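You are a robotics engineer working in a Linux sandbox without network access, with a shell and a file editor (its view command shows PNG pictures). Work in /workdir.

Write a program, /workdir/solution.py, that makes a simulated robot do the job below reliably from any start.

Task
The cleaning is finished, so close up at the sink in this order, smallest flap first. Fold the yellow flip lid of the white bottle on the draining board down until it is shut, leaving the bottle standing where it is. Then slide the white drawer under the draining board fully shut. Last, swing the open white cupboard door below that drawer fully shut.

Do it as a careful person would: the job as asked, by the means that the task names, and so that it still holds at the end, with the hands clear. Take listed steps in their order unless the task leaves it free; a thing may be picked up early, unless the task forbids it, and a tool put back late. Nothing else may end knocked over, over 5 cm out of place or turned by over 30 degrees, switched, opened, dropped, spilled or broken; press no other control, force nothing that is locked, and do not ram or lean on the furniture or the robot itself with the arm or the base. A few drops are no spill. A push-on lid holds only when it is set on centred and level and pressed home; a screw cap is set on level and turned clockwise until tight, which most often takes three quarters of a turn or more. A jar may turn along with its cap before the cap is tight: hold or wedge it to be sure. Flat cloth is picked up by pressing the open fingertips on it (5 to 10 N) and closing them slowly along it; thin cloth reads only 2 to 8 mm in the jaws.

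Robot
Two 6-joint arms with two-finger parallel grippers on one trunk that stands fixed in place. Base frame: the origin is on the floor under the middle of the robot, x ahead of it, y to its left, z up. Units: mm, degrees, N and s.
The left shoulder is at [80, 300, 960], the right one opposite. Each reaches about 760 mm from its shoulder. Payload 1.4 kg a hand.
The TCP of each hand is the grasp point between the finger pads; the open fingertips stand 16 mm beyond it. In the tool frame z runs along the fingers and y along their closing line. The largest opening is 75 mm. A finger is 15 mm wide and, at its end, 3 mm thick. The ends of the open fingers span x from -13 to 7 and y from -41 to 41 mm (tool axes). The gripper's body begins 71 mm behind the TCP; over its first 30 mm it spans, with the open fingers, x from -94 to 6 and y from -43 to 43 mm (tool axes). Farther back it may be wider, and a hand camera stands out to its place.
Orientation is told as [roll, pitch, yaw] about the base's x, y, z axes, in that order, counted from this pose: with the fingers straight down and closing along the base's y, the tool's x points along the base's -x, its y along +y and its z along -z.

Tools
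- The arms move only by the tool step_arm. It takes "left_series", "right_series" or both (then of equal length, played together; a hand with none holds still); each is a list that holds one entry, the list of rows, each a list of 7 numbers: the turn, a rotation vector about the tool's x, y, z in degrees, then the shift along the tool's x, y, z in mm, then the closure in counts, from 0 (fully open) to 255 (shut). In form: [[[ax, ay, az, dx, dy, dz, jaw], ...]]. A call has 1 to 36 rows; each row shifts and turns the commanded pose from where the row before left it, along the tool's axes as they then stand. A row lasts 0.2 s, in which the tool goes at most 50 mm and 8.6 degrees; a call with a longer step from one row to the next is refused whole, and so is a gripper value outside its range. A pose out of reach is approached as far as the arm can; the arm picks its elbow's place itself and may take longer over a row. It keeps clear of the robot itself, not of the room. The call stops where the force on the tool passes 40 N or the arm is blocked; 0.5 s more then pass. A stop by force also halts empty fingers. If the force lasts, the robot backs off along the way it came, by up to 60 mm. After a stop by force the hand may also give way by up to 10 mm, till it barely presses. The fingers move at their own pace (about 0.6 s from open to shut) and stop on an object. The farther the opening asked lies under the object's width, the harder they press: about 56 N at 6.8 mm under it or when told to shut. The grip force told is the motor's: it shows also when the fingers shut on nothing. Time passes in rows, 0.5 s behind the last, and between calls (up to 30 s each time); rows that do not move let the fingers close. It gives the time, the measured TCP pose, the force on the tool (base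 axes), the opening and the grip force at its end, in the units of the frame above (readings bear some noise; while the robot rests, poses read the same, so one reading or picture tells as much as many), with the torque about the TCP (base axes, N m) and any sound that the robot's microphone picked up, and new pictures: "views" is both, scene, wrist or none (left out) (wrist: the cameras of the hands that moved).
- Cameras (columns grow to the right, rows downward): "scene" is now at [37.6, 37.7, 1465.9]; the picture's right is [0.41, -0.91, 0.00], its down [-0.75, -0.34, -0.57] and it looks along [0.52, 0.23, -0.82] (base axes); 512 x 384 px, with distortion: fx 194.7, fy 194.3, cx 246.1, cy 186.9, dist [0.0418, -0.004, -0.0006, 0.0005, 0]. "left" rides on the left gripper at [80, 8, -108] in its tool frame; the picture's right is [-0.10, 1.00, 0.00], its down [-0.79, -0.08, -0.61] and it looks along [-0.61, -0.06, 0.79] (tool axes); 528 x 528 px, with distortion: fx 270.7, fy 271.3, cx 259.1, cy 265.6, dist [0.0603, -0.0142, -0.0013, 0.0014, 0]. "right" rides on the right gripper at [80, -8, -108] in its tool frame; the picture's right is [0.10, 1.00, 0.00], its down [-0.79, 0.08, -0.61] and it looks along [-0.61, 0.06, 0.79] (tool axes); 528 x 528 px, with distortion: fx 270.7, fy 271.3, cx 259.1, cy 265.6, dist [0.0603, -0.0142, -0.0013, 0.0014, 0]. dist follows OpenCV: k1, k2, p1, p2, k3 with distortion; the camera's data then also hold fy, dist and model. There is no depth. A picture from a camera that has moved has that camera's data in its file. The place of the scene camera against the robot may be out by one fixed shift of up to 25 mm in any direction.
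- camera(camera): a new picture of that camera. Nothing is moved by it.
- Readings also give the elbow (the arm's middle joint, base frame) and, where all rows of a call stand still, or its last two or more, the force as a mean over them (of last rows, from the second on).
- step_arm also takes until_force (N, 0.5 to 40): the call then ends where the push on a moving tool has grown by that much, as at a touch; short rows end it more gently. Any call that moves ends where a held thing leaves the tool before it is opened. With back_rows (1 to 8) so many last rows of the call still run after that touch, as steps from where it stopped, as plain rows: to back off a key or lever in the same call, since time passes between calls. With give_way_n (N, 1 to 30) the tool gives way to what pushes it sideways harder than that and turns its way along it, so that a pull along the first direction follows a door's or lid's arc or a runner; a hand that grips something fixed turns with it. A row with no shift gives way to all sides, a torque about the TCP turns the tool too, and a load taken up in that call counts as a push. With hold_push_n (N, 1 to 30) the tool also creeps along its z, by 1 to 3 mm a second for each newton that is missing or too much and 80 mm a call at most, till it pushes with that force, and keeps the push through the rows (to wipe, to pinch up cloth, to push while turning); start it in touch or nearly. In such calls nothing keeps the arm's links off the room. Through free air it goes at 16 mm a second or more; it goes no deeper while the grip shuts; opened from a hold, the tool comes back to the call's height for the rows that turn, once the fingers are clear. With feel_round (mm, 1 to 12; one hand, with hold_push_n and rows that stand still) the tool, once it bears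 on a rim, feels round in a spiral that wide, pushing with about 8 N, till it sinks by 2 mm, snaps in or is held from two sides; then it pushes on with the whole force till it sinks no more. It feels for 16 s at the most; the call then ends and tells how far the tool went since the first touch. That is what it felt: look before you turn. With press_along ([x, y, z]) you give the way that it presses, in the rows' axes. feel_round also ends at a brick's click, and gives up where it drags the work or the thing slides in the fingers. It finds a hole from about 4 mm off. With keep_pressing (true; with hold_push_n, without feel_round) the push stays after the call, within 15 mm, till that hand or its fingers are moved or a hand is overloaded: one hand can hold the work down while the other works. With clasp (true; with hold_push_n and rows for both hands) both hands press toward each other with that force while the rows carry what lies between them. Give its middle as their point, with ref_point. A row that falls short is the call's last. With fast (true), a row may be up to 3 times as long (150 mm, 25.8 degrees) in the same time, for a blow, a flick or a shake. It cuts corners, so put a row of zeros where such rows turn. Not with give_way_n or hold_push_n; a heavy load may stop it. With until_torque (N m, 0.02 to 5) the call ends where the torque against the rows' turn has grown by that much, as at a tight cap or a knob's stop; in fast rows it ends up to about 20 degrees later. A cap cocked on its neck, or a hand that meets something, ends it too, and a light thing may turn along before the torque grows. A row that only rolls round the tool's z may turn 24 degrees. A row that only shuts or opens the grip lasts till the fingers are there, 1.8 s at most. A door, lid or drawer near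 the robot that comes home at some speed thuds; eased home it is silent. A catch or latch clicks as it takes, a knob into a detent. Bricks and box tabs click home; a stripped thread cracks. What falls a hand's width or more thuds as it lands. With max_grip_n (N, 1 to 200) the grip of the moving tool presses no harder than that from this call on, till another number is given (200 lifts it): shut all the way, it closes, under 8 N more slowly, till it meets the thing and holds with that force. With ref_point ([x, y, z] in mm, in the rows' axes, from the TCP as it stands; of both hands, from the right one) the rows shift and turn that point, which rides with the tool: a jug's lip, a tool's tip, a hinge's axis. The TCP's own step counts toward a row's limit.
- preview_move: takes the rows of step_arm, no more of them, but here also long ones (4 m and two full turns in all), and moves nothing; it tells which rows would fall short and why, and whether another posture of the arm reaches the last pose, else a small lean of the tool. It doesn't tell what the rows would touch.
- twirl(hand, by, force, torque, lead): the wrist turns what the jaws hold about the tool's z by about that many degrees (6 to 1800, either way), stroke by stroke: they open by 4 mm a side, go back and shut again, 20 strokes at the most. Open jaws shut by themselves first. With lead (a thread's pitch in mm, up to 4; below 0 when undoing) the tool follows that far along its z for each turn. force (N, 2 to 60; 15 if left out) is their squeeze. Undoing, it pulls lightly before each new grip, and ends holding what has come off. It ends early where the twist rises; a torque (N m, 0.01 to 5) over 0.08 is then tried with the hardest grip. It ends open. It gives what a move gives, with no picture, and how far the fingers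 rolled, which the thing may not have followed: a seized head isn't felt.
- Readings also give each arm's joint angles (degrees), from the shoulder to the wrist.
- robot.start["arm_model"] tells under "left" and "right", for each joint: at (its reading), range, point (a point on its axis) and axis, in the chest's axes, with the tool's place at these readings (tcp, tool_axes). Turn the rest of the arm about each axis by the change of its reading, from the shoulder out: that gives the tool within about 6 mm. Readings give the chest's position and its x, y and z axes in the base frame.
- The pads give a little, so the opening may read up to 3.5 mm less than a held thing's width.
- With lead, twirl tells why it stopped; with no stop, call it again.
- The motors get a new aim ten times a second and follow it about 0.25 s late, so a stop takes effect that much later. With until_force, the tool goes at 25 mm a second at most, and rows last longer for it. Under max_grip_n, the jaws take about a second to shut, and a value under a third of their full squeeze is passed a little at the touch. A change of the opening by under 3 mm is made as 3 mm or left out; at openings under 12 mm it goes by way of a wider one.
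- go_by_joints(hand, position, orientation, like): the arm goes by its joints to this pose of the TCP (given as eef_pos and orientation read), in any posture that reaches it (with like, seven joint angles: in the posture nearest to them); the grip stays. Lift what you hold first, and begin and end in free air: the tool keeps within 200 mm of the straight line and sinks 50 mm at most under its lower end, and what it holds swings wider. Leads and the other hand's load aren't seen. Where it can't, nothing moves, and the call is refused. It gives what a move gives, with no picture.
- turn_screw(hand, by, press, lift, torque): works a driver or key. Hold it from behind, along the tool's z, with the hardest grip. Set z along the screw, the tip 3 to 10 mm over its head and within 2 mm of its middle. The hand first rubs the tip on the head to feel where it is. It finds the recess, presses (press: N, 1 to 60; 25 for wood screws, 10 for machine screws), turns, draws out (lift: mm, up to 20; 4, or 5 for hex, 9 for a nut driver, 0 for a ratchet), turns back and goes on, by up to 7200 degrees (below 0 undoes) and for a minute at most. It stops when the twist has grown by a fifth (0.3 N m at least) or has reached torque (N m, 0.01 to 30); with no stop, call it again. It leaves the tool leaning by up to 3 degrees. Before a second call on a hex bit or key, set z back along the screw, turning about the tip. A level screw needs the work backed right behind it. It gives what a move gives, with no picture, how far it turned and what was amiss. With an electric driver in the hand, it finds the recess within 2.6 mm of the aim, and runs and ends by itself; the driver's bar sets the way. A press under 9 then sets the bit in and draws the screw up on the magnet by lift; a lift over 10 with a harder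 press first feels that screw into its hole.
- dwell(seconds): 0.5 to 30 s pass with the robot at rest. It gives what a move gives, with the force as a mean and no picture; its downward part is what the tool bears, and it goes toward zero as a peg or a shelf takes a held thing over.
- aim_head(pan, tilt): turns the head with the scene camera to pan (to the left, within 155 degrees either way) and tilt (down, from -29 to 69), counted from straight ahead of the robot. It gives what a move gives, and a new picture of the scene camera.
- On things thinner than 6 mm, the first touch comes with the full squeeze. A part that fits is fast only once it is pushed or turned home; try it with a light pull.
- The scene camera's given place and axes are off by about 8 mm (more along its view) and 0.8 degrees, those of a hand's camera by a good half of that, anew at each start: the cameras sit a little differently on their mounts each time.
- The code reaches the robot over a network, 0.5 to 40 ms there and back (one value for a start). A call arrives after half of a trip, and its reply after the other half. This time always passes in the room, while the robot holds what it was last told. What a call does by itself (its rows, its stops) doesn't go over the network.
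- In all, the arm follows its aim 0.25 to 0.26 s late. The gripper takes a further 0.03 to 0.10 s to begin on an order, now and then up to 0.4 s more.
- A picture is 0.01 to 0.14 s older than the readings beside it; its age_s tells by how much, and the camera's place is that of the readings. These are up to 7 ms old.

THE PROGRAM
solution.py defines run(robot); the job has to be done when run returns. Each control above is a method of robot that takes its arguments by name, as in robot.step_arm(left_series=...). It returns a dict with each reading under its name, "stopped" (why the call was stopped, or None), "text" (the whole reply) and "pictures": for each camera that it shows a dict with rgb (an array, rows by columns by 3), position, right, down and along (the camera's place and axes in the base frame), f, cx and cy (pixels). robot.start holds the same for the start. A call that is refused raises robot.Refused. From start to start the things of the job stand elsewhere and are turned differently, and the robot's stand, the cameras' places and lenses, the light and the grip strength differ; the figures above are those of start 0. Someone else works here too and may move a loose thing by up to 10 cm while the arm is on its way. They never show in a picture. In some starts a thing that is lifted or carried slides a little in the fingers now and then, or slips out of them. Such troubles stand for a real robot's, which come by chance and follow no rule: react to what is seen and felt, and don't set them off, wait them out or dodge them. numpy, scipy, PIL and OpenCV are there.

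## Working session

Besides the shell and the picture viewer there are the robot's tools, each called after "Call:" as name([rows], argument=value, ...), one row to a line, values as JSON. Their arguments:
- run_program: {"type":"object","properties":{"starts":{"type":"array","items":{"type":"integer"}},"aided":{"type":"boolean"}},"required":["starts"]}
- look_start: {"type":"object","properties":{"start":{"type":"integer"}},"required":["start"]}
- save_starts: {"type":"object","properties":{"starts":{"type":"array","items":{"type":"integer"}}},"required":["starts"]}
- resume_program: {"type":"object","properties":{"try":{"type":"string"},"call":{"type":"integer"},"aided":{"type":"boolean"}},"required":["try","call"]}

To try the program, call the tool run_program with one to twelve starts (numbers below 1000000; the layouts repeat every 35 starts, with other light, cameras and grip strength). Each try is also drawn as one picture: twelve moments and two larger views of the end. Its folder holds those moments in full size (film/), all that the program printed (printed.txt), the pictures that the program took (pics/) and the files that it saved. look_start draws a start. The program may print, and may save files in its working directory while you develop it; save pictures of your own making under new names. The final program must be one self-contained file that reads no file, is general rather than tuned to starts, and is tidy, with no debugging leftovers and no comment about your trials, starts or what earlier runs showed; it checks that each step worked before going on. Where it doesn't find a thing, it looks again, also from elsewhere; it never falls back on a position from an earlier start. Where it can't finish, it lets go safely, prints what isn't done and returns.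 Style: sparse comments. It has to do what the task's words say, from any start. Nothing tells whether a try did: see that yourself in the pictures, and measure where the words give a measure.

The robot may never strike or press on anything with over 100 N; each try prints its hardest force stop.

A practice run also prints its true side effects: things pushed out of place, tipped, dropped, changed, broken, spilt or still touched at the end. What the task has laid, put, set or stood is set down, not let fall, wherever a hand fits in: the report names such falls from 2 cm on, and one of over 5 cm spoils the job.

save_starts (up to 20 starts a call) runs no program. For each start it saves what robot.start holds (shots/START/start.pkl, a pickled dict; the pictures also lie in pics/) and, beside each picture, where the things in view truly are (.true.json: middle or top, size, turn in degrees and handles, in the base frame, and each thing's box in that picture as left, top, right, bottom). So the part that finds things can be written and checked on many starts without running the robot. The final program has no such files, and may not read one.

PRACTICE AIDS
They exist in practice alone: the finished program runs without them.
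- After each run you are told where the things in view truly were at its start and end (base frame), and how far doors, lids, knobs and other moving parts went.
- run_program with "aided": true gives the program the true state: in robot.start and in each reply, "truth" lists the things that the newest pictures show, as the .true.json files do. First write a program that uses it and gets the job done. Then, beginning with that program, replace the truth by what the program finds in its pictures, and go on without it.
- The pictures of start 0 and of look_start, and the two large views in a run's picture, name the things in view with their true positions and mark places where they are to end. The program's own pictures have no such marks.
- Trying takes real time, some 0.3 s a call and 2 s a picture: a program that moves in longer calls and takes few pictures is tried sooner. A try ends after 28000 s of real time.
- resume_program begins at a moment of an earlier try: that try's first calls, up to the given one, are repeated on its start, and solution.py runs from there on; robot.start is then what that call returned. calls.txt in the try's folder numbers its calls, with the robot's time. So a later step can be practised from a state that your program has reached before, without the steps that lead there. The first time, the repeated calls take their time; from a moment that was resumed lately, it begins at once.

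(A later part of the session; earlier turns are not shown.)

View /workdir/runs/034_start2005/film.png

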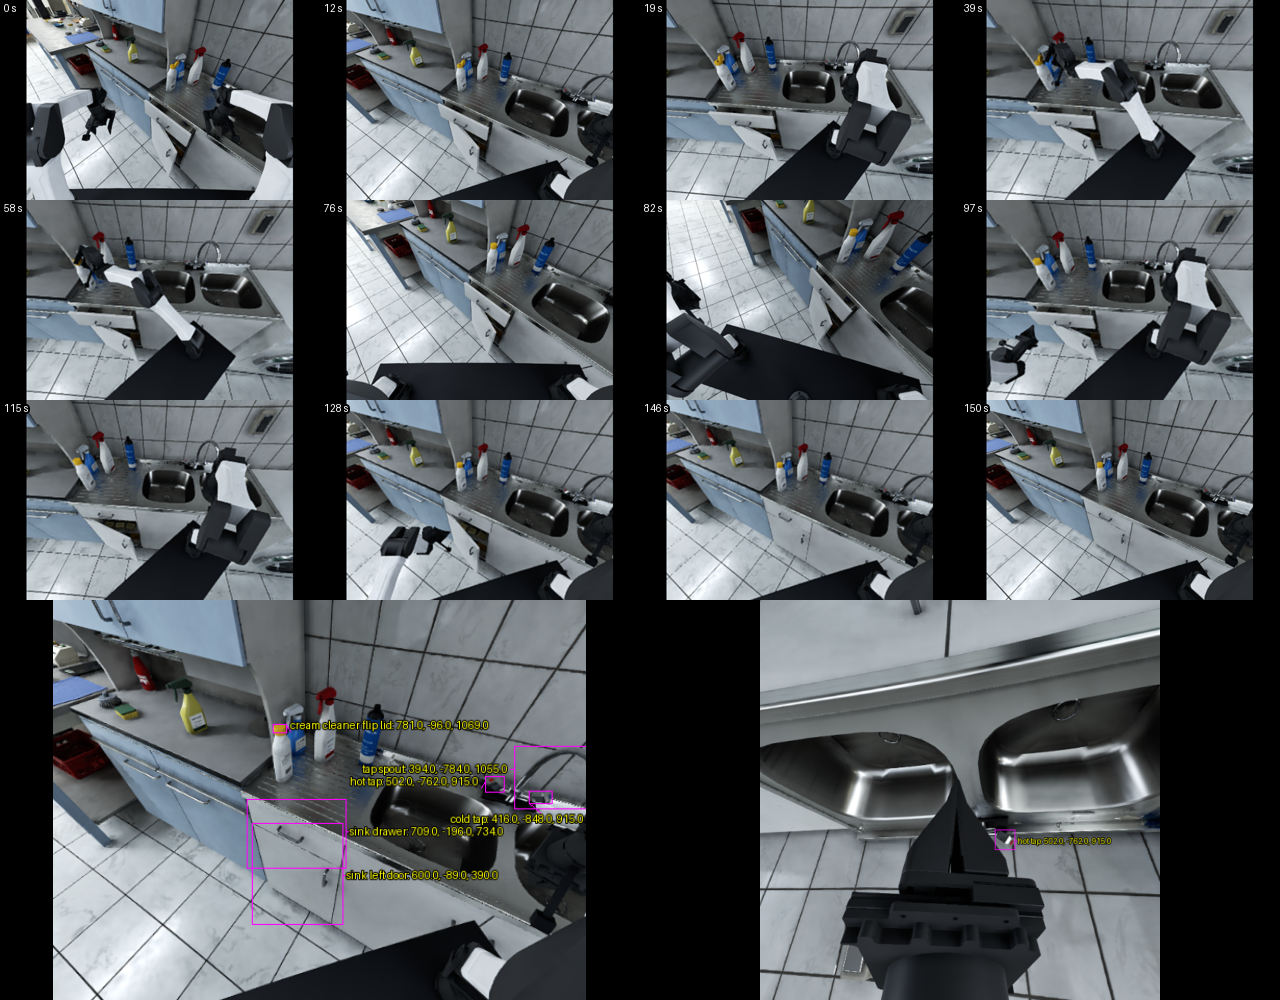

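Call:
run_program(starts=[2012,2013,2014,2015,2016,2017,2018,2019,2020,2021,2022,2023], aided=false)

```text
start 2012: the program ran to its end; ended at 120 s after 58 calls; force stops 0; side effects: none; picture: runs/035_start2012/film.png
truly, at the start (base frame, mm): cream cleaner flip lid middle [720.0, 90.0, 1085.0], turned to 100.0 degrees (shut 0.0, open 150.0); sink drawer middle [680.0, 63.0, 734.0], slid to 60.0 (shut 0.0, open 334.0); sink left door middle [518.0, 71.0, 390.0], turned to 20.0 degrees (shut 0.0, open 95.0); cream cleaner middle [720.0, 117.0, 962.0], turned -180.0 degrees; nail brush middle [745.0, 163.0, 721.0], turned -90.0 degrees; dish brush middle [745.0, -38.0, 724.0], turned -180.0 degrees
truly, at the end (base frame, mm): cream cleaner flip lid middle [720.0, 117.0, 1069.0], turned to -0.0 degrees (shut 0.0, open 150.0); sink drawer middle [740.0, 63.0, 734.0], slid to 0.0 (shut 0.0, open 334.0); sink left door middle [587.0, 62.0, 390.0], turned to 0.0 degrees (shut 0.0, open 95.0)
truly, parts that move: cream cleaner flip lid turns from 0 (shut) to 150 (open) degrees: 100 at the start, -0 to 100 on the way, -0 at the end; sink drawer slides from 0 (shut) to 334 (open) mm: 60 at the start, 0 to 60 on the way, 0 at the end; sink left door turns from 0 (shut) to 95 (open) degrees: 20 at the start, -0 to 20 on the way, 0 at the end; bike cleaner trigger turns from 0 (shut) to 22 (open) degrees: -0 at the start, -0 to -0 on the way, -0 at the end; glass cleaner trigger turns from 0 (shut) to 22 (open) degrees: -0 at the start, -0 to -0 on the way, -0 at the end; chain oil button slides from 0 (shut) to 4 (open) mm: -0 at the start, -0 to -0 on the way, -0 at the end; sink middle door turns from 0 (shut) to 95 (open)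 degrees: 0 at the start, 0 to 0 on the way, 0 at the end
The lid, the drawer and the door are shut.

start 2013: the program ran to its end; ended at 112 s after 57 calls; force stops 0; side effects: none; picture: runs/035_start2013/film.png
truly, at the start (base frame, mm): cream cleaner flip lid middle [611.0, 431.0, 1085.0], turned to 100.0 degrees (shut 0.0, open 150.0); sink drawer middle [578.0, 313.0, 734.0], slid to 60.0 (shut 0.0, open 334.0); sink left door middle [457.0, 204.0, 390.0], turned to 20.0 degrees (shut 0.0, open 95.0); sink plug middle [433.0, 338.0, 719.0], turned -135.0 degrees; cream cleaner middle [592.0, 450.0, 962.0], turned -135.0 degrees; dish brush middle [695.0, 288.0, 724.0], turned -135.0 degrees; glass cleaner trigger middle [643.0, 581.0, 1016.0], turned to -0.0 degrees (shut 0.0, open 22.0); glass cleaner middle [668.0, 599.0, 961.0], turned -55.0 degrees; dresser right drawer middle [273.0, 710.0, 750.0], slid to 0.0 (shut 0.0, open 322.0)
truly, at the end (base frame, mm): cream cleaner flip lid middle [592.0, 451.0, 1069.0], turned to -0.0 degrees (shut 0.0, open 150.0); sink drawer middle [620.0, 355.0, 734.0], slid to -0.0 (shut 0.0, open 334.0); sink left door middle [513.0, 247.0, 390.0], turned to 0.0 degrees (shut 0.0, open 95.0); dresser right drawer middle [273.0, 710.0, 750.0], slid to 0.0 (shut 0.0, open 322.0); cream cleaner middle [592.0, 450.0, 962.0], turned -135.0 degrees
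truly, parts that move: cream cleaner flip lid turns from 0 (shut) to 150 (open) degrees: 100 at the start, -0 to 100 on the way, -0 at the end; sink drawer slides from 0 (shut) to 334 (open) mm: 60 at the start, 0 to 60 on the way, -0 at the end; sink left door turns from 0 (shut) to 95 (open) degrees: 20 at the start, 0 to 20 on the way, 0 at the end; glass cleaner trigger turns from 0 (shut) to 22 (open) degrees: -0 at the start, -0 to -0 on the way, -0 at the end; dresser right drawer slides from 0 (shut) to 322 (open) mm: 0 at the start, 0 to 0 on the way, 0 at the end; bike cleaner trigger turns from 0 (shut) to 22 (open) degrees: -0 at the start, -0 to -0 on the way, -0 at the end; chain oil button slides from 0 (shut) to 4 (open) mm: -0 at the start, -0 to -0 on the way, -0 at the end; sink middle door turns from 0 (shut) to 95 (open) degrees: 0 at the start, 0 to 0 on the way, 0 at the end
The lid, the drawer and the door are shut.

start 2014: the program ran to its end; ended at 146 s after 70 calls; force stops 0; side effects: none; picture: runs/035_start2014/film.png
truly, at the start (base frame, mm): cream cleaner flip lid middle [696.0, -98.0, 1085.0], turned to 100.0 degrees (shut 0.0, open 150.0); sink drawer middle [666.0, -154.0, 734.0], slid to 60.0 (shut 0.0, open 334.0); sink left door middle [558.0, -33.0, 390.0], turned to 20.0 degrees (shut 0.0, open 95.0); dish brush middle [642.0, -270.0, 724.0], turned 135.0 degrees; cream cleaner middle [715.0, -78.0, 962.0], turned 135.0 degrees; bike cleaner middle [789.0, -257.0, 1001.0], turned -145.0 degrees; chain oil middle [781.0, -435.0, 970.0], turned -145.0 degrees; sink middle door middle [314.0, -375.0, 467.0], turned to 0.0 degrees (shut 0.0, open 95.0); bike cleaner trigger middle [771.0,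 -232.0, 1096.0], turned to -0.0 degrees (shut 0.0, open 22.0); sink plug middle [691.0, -9.0, 719.0], turned 135.0 degrees
truly, at the end (base frame, mm): cream cleaner flip lid middle [715.0, -78.0, 1069.0], turned to -0.0 degrees (shut 0.0, open 150.0); sink drawer middle [709.0, -196.0, 734.0], slid to 0.0 (shut 0.0, open 334.0); sink left door middle [600.0, -89.0, 390.0], turned to 0.0 degrees (shut 0.0, open 95.0); tap spout middle [394.0, -784.0, 1055.0], turned to 0.0 degrees (shut -65.0, open 15.0); hot tap middle [502.0, -762.0, 915.0], turned to -0.0 degrees (shut 0.0, open 120.0); cold tap middle [416.0, -848.0, 915.0], turned to 0.0 degrees (shut 0.0, open 120.0)
truly, parts that move: cream cleaner flip lid turns from 0 (shut) to 150 (open) degrees: 100 at the start, -0 to 100 on the way, -0 at the end; sink drawer slides from 0 (shut) to 334 (open) mm: 60 at the start, -0 to 60 on the way, 0 at the end; sink left door turns from 0 (shut) to 95 (open) degrees: 20 at the start, 0 to 20 on the way, 0 at the end; sink middle door turns from 0 (shut) to 95 (open) degrees: 0 at the start, 0 to 0 on the way, 0 at the end; bike cleaner trigger turns from 0 (shut) to 22 (open) degrees: -0 at the start, -0 to -0 on the way, -0 at the end; tap spout turns from -65 (shut) to 15 (open) degrees: 0 at the start, 0 to 0 on the way, 0 at the end; cold tap turns from 0 (shut) to 120 (open) degrees: 0 at the start, 0 to 0 on the way, 0 at the end; hot tap turns from 0 (shut) to 120 (open) degrees: -0 at the start, -0 to -0 on the way, -0 at the end
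The lid, the drawer and the door are shut.

start 2015: the program ran to its end; ended at 117 s after 58 calls; force stops 0; side effects: none; picture: runs/035_start2015/film.png
truly, at the start (base frame, mm): cream cleaner flip lid middle [670.0, 131.0, 1085.0], turned to 100.0 degrees (shut 0.0, open 150.0); sink drawer middle [630.0, 113.0, 734.0], slid to 60.0 (shut 0.0, open 334.0); sink left door middle [468.0, 121.0, 390.0], turned to 20.0 degrees (shut 0.0, open 95.0); sink plug middle [545.0, 233.0, 719.0], turned -180.0 degrees; cream cleaner middle [670.0, 158.0, 962.0], turned -180.0 degrees; nail brush middle [695.0, 213.0, 721.0], turned -90.0 degrees; dish brush middle [695.0, 12.0, 724.0], turned -180.0 degrees; glass cleaner trigger middle [799.0, 214.0, 1016.0], turned to -0.0 degrees (shut 0.0, open 22.0); sink middle door middle [537.0, -293.0, 467.0], turned to 0.0 degrees (shut 0.0, open 95.0); dresser right drawer middle [695.0, 609.0, 750.0], slid to 0.0 (shut 0.0, open 322.0)
truly, at the end (base frame, mm): cream cleaner flip lid middle [670.0, 158.0, 1069.0], turned to -0.0 degrees (shut 0.0, open 150.0); sink drawer middle [690.0, 113.0, 734.0], slid to -0.0 (shut 0.0, open 334.0); sink left door middle [537.0, 112.0, 390.0], turned to 0.0 degrees (shut 0.0, open 95.0)
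truly, parts that move: cream cleaner flip lid turns from 0 (shut) to 150 (open) degrees: 100 at the start, -0 to 100 on the way, -0 at the end; sink drawer slides from 0 (shut) to 334 (open) mm: 60 at the start, -0 to 60 on the way, -0 at the end; sink left door turns from 0 (shut) to 95 (open) degrees: 20 at the start, 0 to 20 on the way, 0 at the end; glass cleaner trigger turns from 0 (shut) to 22 (open) degrees: -0 at the start, -0 to -0 on the way, -0 at the end; sink middle door turns from 0 (shut) to 95 (open) degrees: 0 at the start, 0 to 0 on the way, 0 at the end; dresser right drawer slides from 0 (shut) to 322 (open) mm: 0 at the start, 0 to 0 on the way, 0 at the end; bike cleaner trigger turns from 0 (shut) to 22 (open) degrees: -0 at the start, -0 to -0 on the way, -0 at the end; chain oil button slides from 0 (shut) to 4 (open) mm: -0 at the start, -0 to -0 on the way, -0 at the end
The lid, the drawer and the door are shut.

start 2016: the program ran to its end; ended at 112 s after 60 calls; force stops 0; side effects: none; picture: runs/035_start2016/film.png
truly, at the start (base frame, mm): cream cleaner flip lid middle [620.0, 511.0, 1085.0], turned to 100.0 degrees (shut 0.0, open 150.0); sink drawer middle [578.0, 384.0, 734.0], slid to 60.0 (shut 0.0, open 334.0); sink left door middle [457.0, 275.0, 390.0], turned to 20.0 degrees (shut 0.0, open 95.0); sink plug middle [433.0, 408.0, 719.0], turned -135.0 degrees; cream cleaner middle [601.0, 530.0, 962.0], turned -135.0 degrees; dish brush middle [695.0, 359.0, 724.0], turned -135.0 degrees
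truly, at the end (base frame, mm): cream cleaner flip lid middle [601.0, 531.0, 1069.0], turned to -0.0 degrees (shut 0.0, open 150.0); sink drawer middle [620.0, 426.0, 734.0], slid to 0.0 (shut 0.0, open 334.0); sink left door middle [513.0, 318.0, 390.0], turned to 0.0 degrees (shut 0.0, open 95.0); descaler spray trigger middle [168.0, 856.0, 1062.0], turned to -0.0 degrees (shut 0.0, open 22.0); descaler spray middle [193.0, 873.0, 1000.0], turned -55.0 degrees; dresser right drawer middle [273.0, 781.0, 750.0], slid to 0.0 (shut 0.0, open 322.0); cream cleaner middle [601.0, 530.0, 962.0], turned -135.0 degrees
truly, parts that move: cream cleaner flip lid turns from 0 (shut) to 150 (open) degrees: 100 at the start, -0 to 100 on the way, -0 at the end; sink drawer slides from 0 (shut) to 334 (open) mm: 60 at the start, -0 to 60 on the way, 0 at the end; sink left door turns from 0 (shut) to 95 (open) degrees: 20 at the start, 0 to 20 on the way, 0 at the end; descaler spray trigger turns from 0 (shut) to 22 (open) degrees: -0 at the start, -0 to -0 on the way, -0 at the end; dresser right drawer slides from 0 (shut) to 322 (open) mm: 0 at the start, 0 to 0 on the way, 0 at the end; bike cleaner trigger turns from 0 (shut) to 22 (open) degrees: -0 at the start, -0 to -0 on the way, -0 at the end; glass cleaner trigger turns from 0 (shut) to 22 (open) degrees: -0 at the start, -0 to -0 on the way, -0 at the end; chain oil button slides from 0 (shut) to 4 (open) mm: -0 at the start, -0 to -0 on the way, -0 at the end
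The lid, the drawer and the door are shut.

start 2017: the program ran to its end; ended at 109 s after 56 calls; force stops 0; side effects: none; picture: runs/035_start2017/film.png
truly, at the start (base frame, mm): cream cleaner flip lid middle [593.0, 413.0, 1085.0], turned to 100.0 degrees (shut 0.0, open 150.0); sink drawer middle [578.0, 313.0, 734.0], slid to 60.0 (shut 0.0, open 334.0); sink left door middle [457.0, 204.0, 390.0], turned to 20.0 degrees (shut 0.0, open 95.0); sink plug middle [433.0, 338.0, 719.0], turned -135.0 degrees; cream cleaner middle [574.0, 433.0, 962.0], turned -135.0 degrees; dish brush middle [695.0, 288.0, 724.0], turned -135.0 degrees; glass cleaner trigger middle [625.0, 564.0, 1016.0], turned to -0.0 degrees (shut 0.0, open 22.0); glass cleaner middle [650.0, 581.0, 961.0], turned -55.0 degrees; bike cleaner middle [753.0, 507.0, 1001.0], turned -55.0 degrees; bike cleaner trigger middle [728.0, 489.0, 1096.0], turned to -0.0 degrees (shut 0.0, open 22.0); dresser right drawer middle [273.0, 710.0, 750.0], slid to 0.0 (shut 0.0, open 322.0)
truly, at the end (base frame, mm): cream cleaner flip lid middle [574.0, 433.0, 1069.0], turned to -0.0 degrees (shut 0.0, open 150.0); sink drawer middle [620.0, 355.0, 734.0], slid to 0.2 (shut 0.0, open 334.0); sink left door middle [513.0, 247.0, 390.0], turned to 0.0 degrees (shut 0.0, open 95.0); dresser right drawer middle [273.0, 710.0, 750.0], slid to 0.0 (shut 0.0, open 322.0); cream cleaner middle [574.0, 433.0, 962.0], turned -135.0 degrees; steel pot lid middle [513.0, 760.0, 911.0], turned -135.0 degrees
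truly, parts that move: cream cleaner flip lid turns from 0 (shut) to 150 (open) degrees: 100 at the start, -0 to 100 on the way, -0 at the end; sink drawer slides from 0 (shut) to 334 (open) mm: 60 at the start, 0.2 to 60 on the way, 0.2 at the end; sink left door turns from 0 (shut) to 95 (open) degrees: 20 at the start, 0 to 20 on the way, 0 at the end; glass cleaner trigger turns from 0 (shut) to 22 (open) degrees: -0 at the start, -0 to -0 on the way, -0 at the end; bike cleaner trigger turns from 0 (shut) to 22 (open) degrees: -0 at the start, -0 to -0 on the way, -0 at the end; dresser right drawer slides from 0 (shut) to 322 (open) mm: 0 at the start, 0 to 0 on the way, 0 at the end; chain oil button slides from 0 (shut) to 4 (open) mm: -0 at the start, -0 to -0 on the way, -0 at the end; sink middle door turns from 0 (shut) to 95 (open) degrees: 0 at the start, 0 to 0 on the way, 0 at the end
The lid, the drawer and the door are shut.

start 2018: the program ran to its end; ended at 123 s after 58 calls; force stops 0; side effects: none; picture: runs/035_start2018/film.png
truly, at the start (base frame, mm): cream cleaner flip lid middle [720.0, -13.0, 1085.0], turned to 100.0 degrees (shut 0.0, open 150.0); sink drawer middle [680.0, -37.0, 734.0], slid to 60.0 (shut 0.0, open 334.0); sink left door middle [518.0, -29.0, 390.0], turned to 20.0 degrees (shut 0.0, open 95.0); dish brush middle [745.0, -138.0, 724.0], turned -180.0 degrees; dresser right drawer middle [745.0, 459.0, 750.0], slid to 0.0 (shut 0.0, open 322.0); cream cleaner middle [720.0, 14.0, 962.0], turned -180.0 degrees
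truly, at the end (base frame, mm): cream cleaner flip lid middle [720.0, 14.0, 1069.0], turned to -0.0 degrees (shut 0.0, open 150.0); sink drawer middle [740.0, -37.0, 734.0], slid to 0.0 (shut 0.0, open 334.0); sink left door middle [587.0, -38.0, 390.0], turned to 0.0 degrees (shut 0.0, open 95.0)
truly, parts that move: cream cleaner flip lid turns from 0 (shut) to 150 (open) degrees: 100 at the start, -0 to 100 on the way, -0 at the end; sink drawer slides from 0 (shut) to 334 (open) mm: 60 at the start, -0 to 60 on the way, 0 at the end; sink left door turns from 0 (shut) to 95 (open) degrees: 20 at the start, 0 to 20 on the way, 0 at the end; dresser right drawer slides from 0 (shut) to 322 (open) mm: 0 at the start, 0 to 0 on the way, 0 at the end; bike cleaner trigger turns from 0 (shut) to 22 (open) degrees: -0 at the start, -0 to -0 on the way, -0 at the end; glass cleaner trigger turns from 0 (shut) to 22 (open) degrees: -0 at the start, -0 to -0 on the way, -0 at the end; chain oil button slides from 0 (shut) to 4 (open) mm: -0 at the start, -0 to -0 on the way, -0 at the end; sink middle door turns from 0 (shut) to 95 (open) degrees: 0 at the start, 0 to 0 on the way, 0 at the end
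The lid, the drawer and the door are shut.

start 2019: the program ran to its end; ended at 113 s after 55 calls; force stops 0; side effects: none; picture: runs/035_start2019/film.png
truly, at the start (base frame, mm): cream cleaner flip lid middle [776.0, -171.0, 1085.0], turned to 100.0 degrees (shut 0.0, open 150.0); sink drawer middle [737.0, -154.0, 734.0], slid to 60.0 (shut 0.0, open 334.0); sink left door middle [629.0, -33.0, 390.0], turned to 20.0 degrees (shut 0.0, open 95.0); dish brush middle [712.0, -270.0, 724.0], turned 135.0 degrees; sink middle door middle [385.0, -375.0, 467.0], turned to 0.0 degrees (shut 0.0, open 95.0); cream cleaner middle [795.0, -152.0, 962.0], turned 135.0 degrees
truly, at the end (base frame, mm): cream cleaner flip lid middle [796.0, -152.0, 1069.0], turned to -0.0 degrees (shut 0.0, open 150.0); sink drawer middle [779.0, -196.0, 734.0], slid to 0.0 (shut 0.0, open 334.0); sink left door middle [671.0, -89.0, 390.0], turned to -0.0 degrees (shut 0.0, open 95.0); tap spout middle [465.0, -784.0, 1055.0], turned to 0.0 degrees (shut -65.0, open 15.0)
truly, parts that move: cream cleaner flip lid turns from 0 (shut) to 150 (open) degrees: 100 at the start, -0 to 100 on the way, -0 at the end; sink drawer slides from 0 (shut) to 334 (open) mm: 60 at the start, -0 to 60 on the way, 0 at the end; sink left door turns from 0 (shut) to 95 (open) degrees: 20 at the start, 0 to 20 on the way, -0 at the end; sink middle door turns from 0 (shut) to 95 (open) degrees: 0 at the start, 0 to 0 on the way, 0 at the end; tap spout turns from -65 (shut) to 15 (open) degrees: 0 at the start, 0 to 0 on the way, 0 at the end; bike cleaner trigger turns from 0 (shut) to 22 (open) degrees: -0 at the start, -0 to -0 on the way, -0 at the end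; chain oil button slides from 0 (shut) to 4 (open) mm: -0 at the start, -0 to -0 on the way, -0 at the end; glass cleaner trigger turns from 0 (shut) to 22 (open) degrees: -0 at the start, -0 to -0 on the way, -0 at the end
The lid, the drawer and the door are shut.

start 2020: the program ran to its end; ended at 113 s after 58 calls; force stops 0; side effects: none; picture: runs/035_start2020/film.png
truly, at the start (base frame, mm): cream cleaner flip lid middle [773.0, 223.0, 1085.0], turned to 100.0 degrees (shut 0.0, open 150.0); sink drawer middle [780.0, 163.0, 734.0], slid to 60.0 (shut 0.0, open 334.0); sink left door middle [618.0, 171.0, 390.0], turned to 20.0 degrees (shut 0.0, open 95.0); cream cleaner middle [773.0, 250.0, 962.0], turned -180.0 degrees
truly, at the end (base frame, mm): cream cleaner flip lid middle [773.0, 250.0, 1069.0], turned to -0.0 degrees (shut 0.0, open 150.0); sink drawer middle [840.0, 163.0, 734.0], slid to 0.0 (shut 0.0, open 334.0); sink left door middle [687.0, 162.0, 390.0], turned to 0.0 degrees (shut 0.0, open 95.0)
truly, parts that move: cream cleaner flip lid turns from 0 (shut) to 150 (open) degrees: 100 at the start, -0 to 100 on the way, -0 at the end; sink drawer slides from 0 (shut) to 334 (open) mm: 60 at the start, -0 to 60 on the way, 0 at the end; sink left door turns from 0 (shut) to 95 (open) degrees: 20 at the start, 0 to 20 on the way, 0 at the end; bike cleaner trigger turns from 0 (shut) to 22 (open) degrees: -0 at the start, -0 to -0 on the way, -0 at the end; glass cleaner trigger turns from 0 (shut) to 22 (open) degrees: -0 at the start, -0 to -0 on the way, -0 at the end; chain oil button slides from 0 (shut) to 4 (open) mm: -0 at the start, -0 to -0 on the way, -0 at the end; sink middle door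 turns from 0 (shut) to 95 (open) degrees: 0 at the start, 0 to 0 on the way, 0 at the end
The lid, the drawer and the door are shut.

start 2021: the program ran to its end; ended at 122 s after 59 calls; force stops 0; side effects: none; picture: runs/035_start2021/film.png
truly, at the start (base frame, mm): cream cleaner flip lid middle [613.0, 73.0, 1085.0], turned to 100.0 degrees (shut 0.0, open 150.0); sink drawer middle [630.0, 13.0, 734.0], slid to 60.0 (shut 0.0, open 334.0); sink left door middle [468.0, 21.0, 390.0], turned to 20.0 degrees (shut 0.0, open 95.0); cream cleaner middle [613.0, 100.0, 962.0], turned -180.0 degrees; dish brush middle [695.0, -88.0, 724.0], turned -180.0 degrees; dresser right drawer middle [695.0, 509.0, 750.0], slid to 0.0 (shut 0.0, open 322.0); glass cleaner trigger middle [742.0, 156.0, 1016.0], turned to -0.0 degrees (shut 0.0, open 22.0); glass cleaner middle [772.0, 151.0, 961.0], turned -100.0 degrees
truly, at the end (base frame, mm): cream cleaner flip lid middle [613.0, 100.0, 1069.0], turned to -0.0 degrees (shut 0.0, open 150.0); sink drawer middle [690.0, 13.0, 734.0], slid to 0.0 (shut 0.0, open 334.0); sink left door middle [537.0, 12.0, 390.0], turned to 0.0 degrees (shut 0.0, open 95.0)
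truly, parts that move: cream cleaner flip lid turns from 0 (shut) to 150 (open) degrees: 100 at the start, -0 to 100 on the way, -0 at the end; sink drawer slides from 0 (shut) to 334 (open) mm: 60 at the start, 0 to 60 on the way, 0 at the end; sink left door turns from 0 (shut) to 95 (open) degrees: 20 at the start, 0 to 20 on the way, 0 at the end; dresser right drawer slides from 0 (shut) to 322 (open) mm: 0 at the start, 0 to 0 on the way, 0 at the end; glass cleaner trigger turns from 0 (shut) to 22 (open) degrees: -0 at the start, -0 to -0 on the way, -0 at the end; bike cleaner trigger turns from 0 (shut) to 22 (open) degrees: -0 at the start, -0 to -0 on the way, -0 at the end; chain oil button slides from 0 (shut) to 4 (open) mm: -0 at the start, -0 to -0 on the way, -0 at the end
The lid, the drawer and the door are shut.

start 2022: the program ran to its end; ended at 159 s after 73 calls; force stops 0; side effects: none; picture: runs/035_start2022/film.png
truly, at the start (base frame, mm): cream cleaner flip lid middle [691.0, -94.0, 1085.0], turned to 100.0 degrees (shut 0.0, open 150.0); sink drawer middle [666.0, -154.0, 734.0], slid to 60.0 (shut 0.0, open 334.0); sink left door middle [558.0, -33.0, 390.0], turned to 20.0 degrees (shut 0.0, open 95.0); dish brush middle [642.0, -270.0, 724.0], turned 135.0 degrees; cream cleaner middle [711.0, -74.0, 962.0], turned 135.0 degrees; bike cleaner middle [785.0, -253.0, 1001.0], turned -145.0 degrees; chain oil middle [781.0, -435.0, 970.0], turned -145.0 degrees; bike cleaner trigger middle [767.0, -228.0, 1096.0], turned to -0.0 degrees (shut 0.0, open 22.0); sink middle door middle [314.0, -375.0, 467.0], turned to 0.0 degrees (shut 0.0, open 95.0)
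truly, at the end (base frame, mm): cream cleaner flip lid middle [711.0, -74.0, 1069.0], turned to -0.0 degrees (shut 0.0, open 150.0); sink drawer middle [709.0, -196.0, 734.0], slid to 0.0 (shut 0.0, open 334.0); sink left door middle [600.0, -89.0, 390.0], turned to 0.0 degrees (shut 0.0, open 95.0); tap spout middle [394.0, -784.0, 1055.0], turned to 0.0 degrees (shut -65.0, open 15.0); hot tap middle [502.0, -762.0, 915.0], turned to -0.0 degrees (shut 0.0, open 120.0); cold tap middle [416.0, -848.0, 915.0], turned to 0.0 degrees (shut 0.0, open 120.0)
truly, parts that move: cream cleaner flip lid turns from 0 (shut) to 150 (open) degrees: 100 at the start, -0 to 100 on the way, -0 at the end; sink drawer slides from 0 (shut) to 334 (open) mm: 60 at the start, 0 to 60 on the way, 0 at the end; sink left door turns from 0 (shut) to 95 (open) degrees: 20 at the start, 0 to 20 on the way, 0 at the end; bike cleaner trigger turns from 0 (shut) to 22 (open) degrees: -0 at the start, -0 to -0 on the way, -0 at the end; sink middle door turns from 0 (shut) to 95 (open) degrees: 0 at the start, 0 to 0 on the way, 0 at the end; hot tap turns from 0 (shut) to 120 (open) degrees: -0 at the start, -0 to -0 on the way, -0 at the end; tap spout turns from -65 (shut) to 15 (open) degrees: 0 at the start, 0 to 0 on the way, 0 at the end; cold tap turns from 0 (shut) to 120 (open) degrees: 0 at the start, 0 to 0 on the way, 0 at the end
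The lid, the drawer and the door are shut.

start 2023: the program ran to its end; ended at 121 s after 64 calls; force stops 0; side effects: none; picture: runs/035_start2023/film.png
truly, at the start (base frame, mm): cream cleaner flip lid middle [749.0, 223.0, 1085.0], turned to 100.0 degrees (shut 0.0, open 150.0); sink drawer middle [680.0, 163.0, 734.0], slid to 60.0 (shut 0.0, open 334.0); sink left door middle [518.0, 171.0, 390.0], turned to 20.0 degrees (shut 0.0, open 95.0); cream cleaner middle [749.0, 250.0, 962.0], turned -180.0 degrees; nail brush middle [745.0, 263.0, 721.0], turned -90.0 degrees; dish brush middle [745.0, 62.0, 724.0], turned -180.0 degrees
truly, at the end (base frame, mm): cream cleaner flip lid middle [749.0, 250.0, 1069.0], turned to -0.0 degrees (shut 0.0, open 150.0); sink drawer middle [740.0, 163.0, 734.0], slid to 0.0 (shut 0.0, open 334.0); sink left door middle [587.0, 162.0, 390.0], turned to -0.0 degrees (shut 0.0, open 95.0)
truly, parts that move: cream cleaner flip lid turns from 0 (shut) to 150 (open) degrees: 100 at the start, -0 to 100 on the way, -0 at the end; sink drawer slides from 0 (shut) to 334 (open) mm: 60 at the start, -0 to 60 on the way, 0 at the end; sink left door turns from 0 (shut) to 95 (open) degrees: 20 at the start, 0 to 20 on the way, -0 at the end; bike cleaner trigger turns from 0 (shut) to 22 (open) degrees: -0 at the start, -0 to -0 on the way, -0 at the end; glass cleaner trigger turns from 0 (shut) to 22 (open) degrees: -0 at the start, -0 to -0 on the way, -0 at the end; chain oil button slides from 0 (shut) to 4 (open) mm: -0 at the start, -0 to -0 on the way, -0 at the end; sink middle door turns from 0 (shut) to 95 (open) degrees: 0 at the start, 0 to 0 on the way, 0 at the end
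The lid, the drawer and the door are shut.
```

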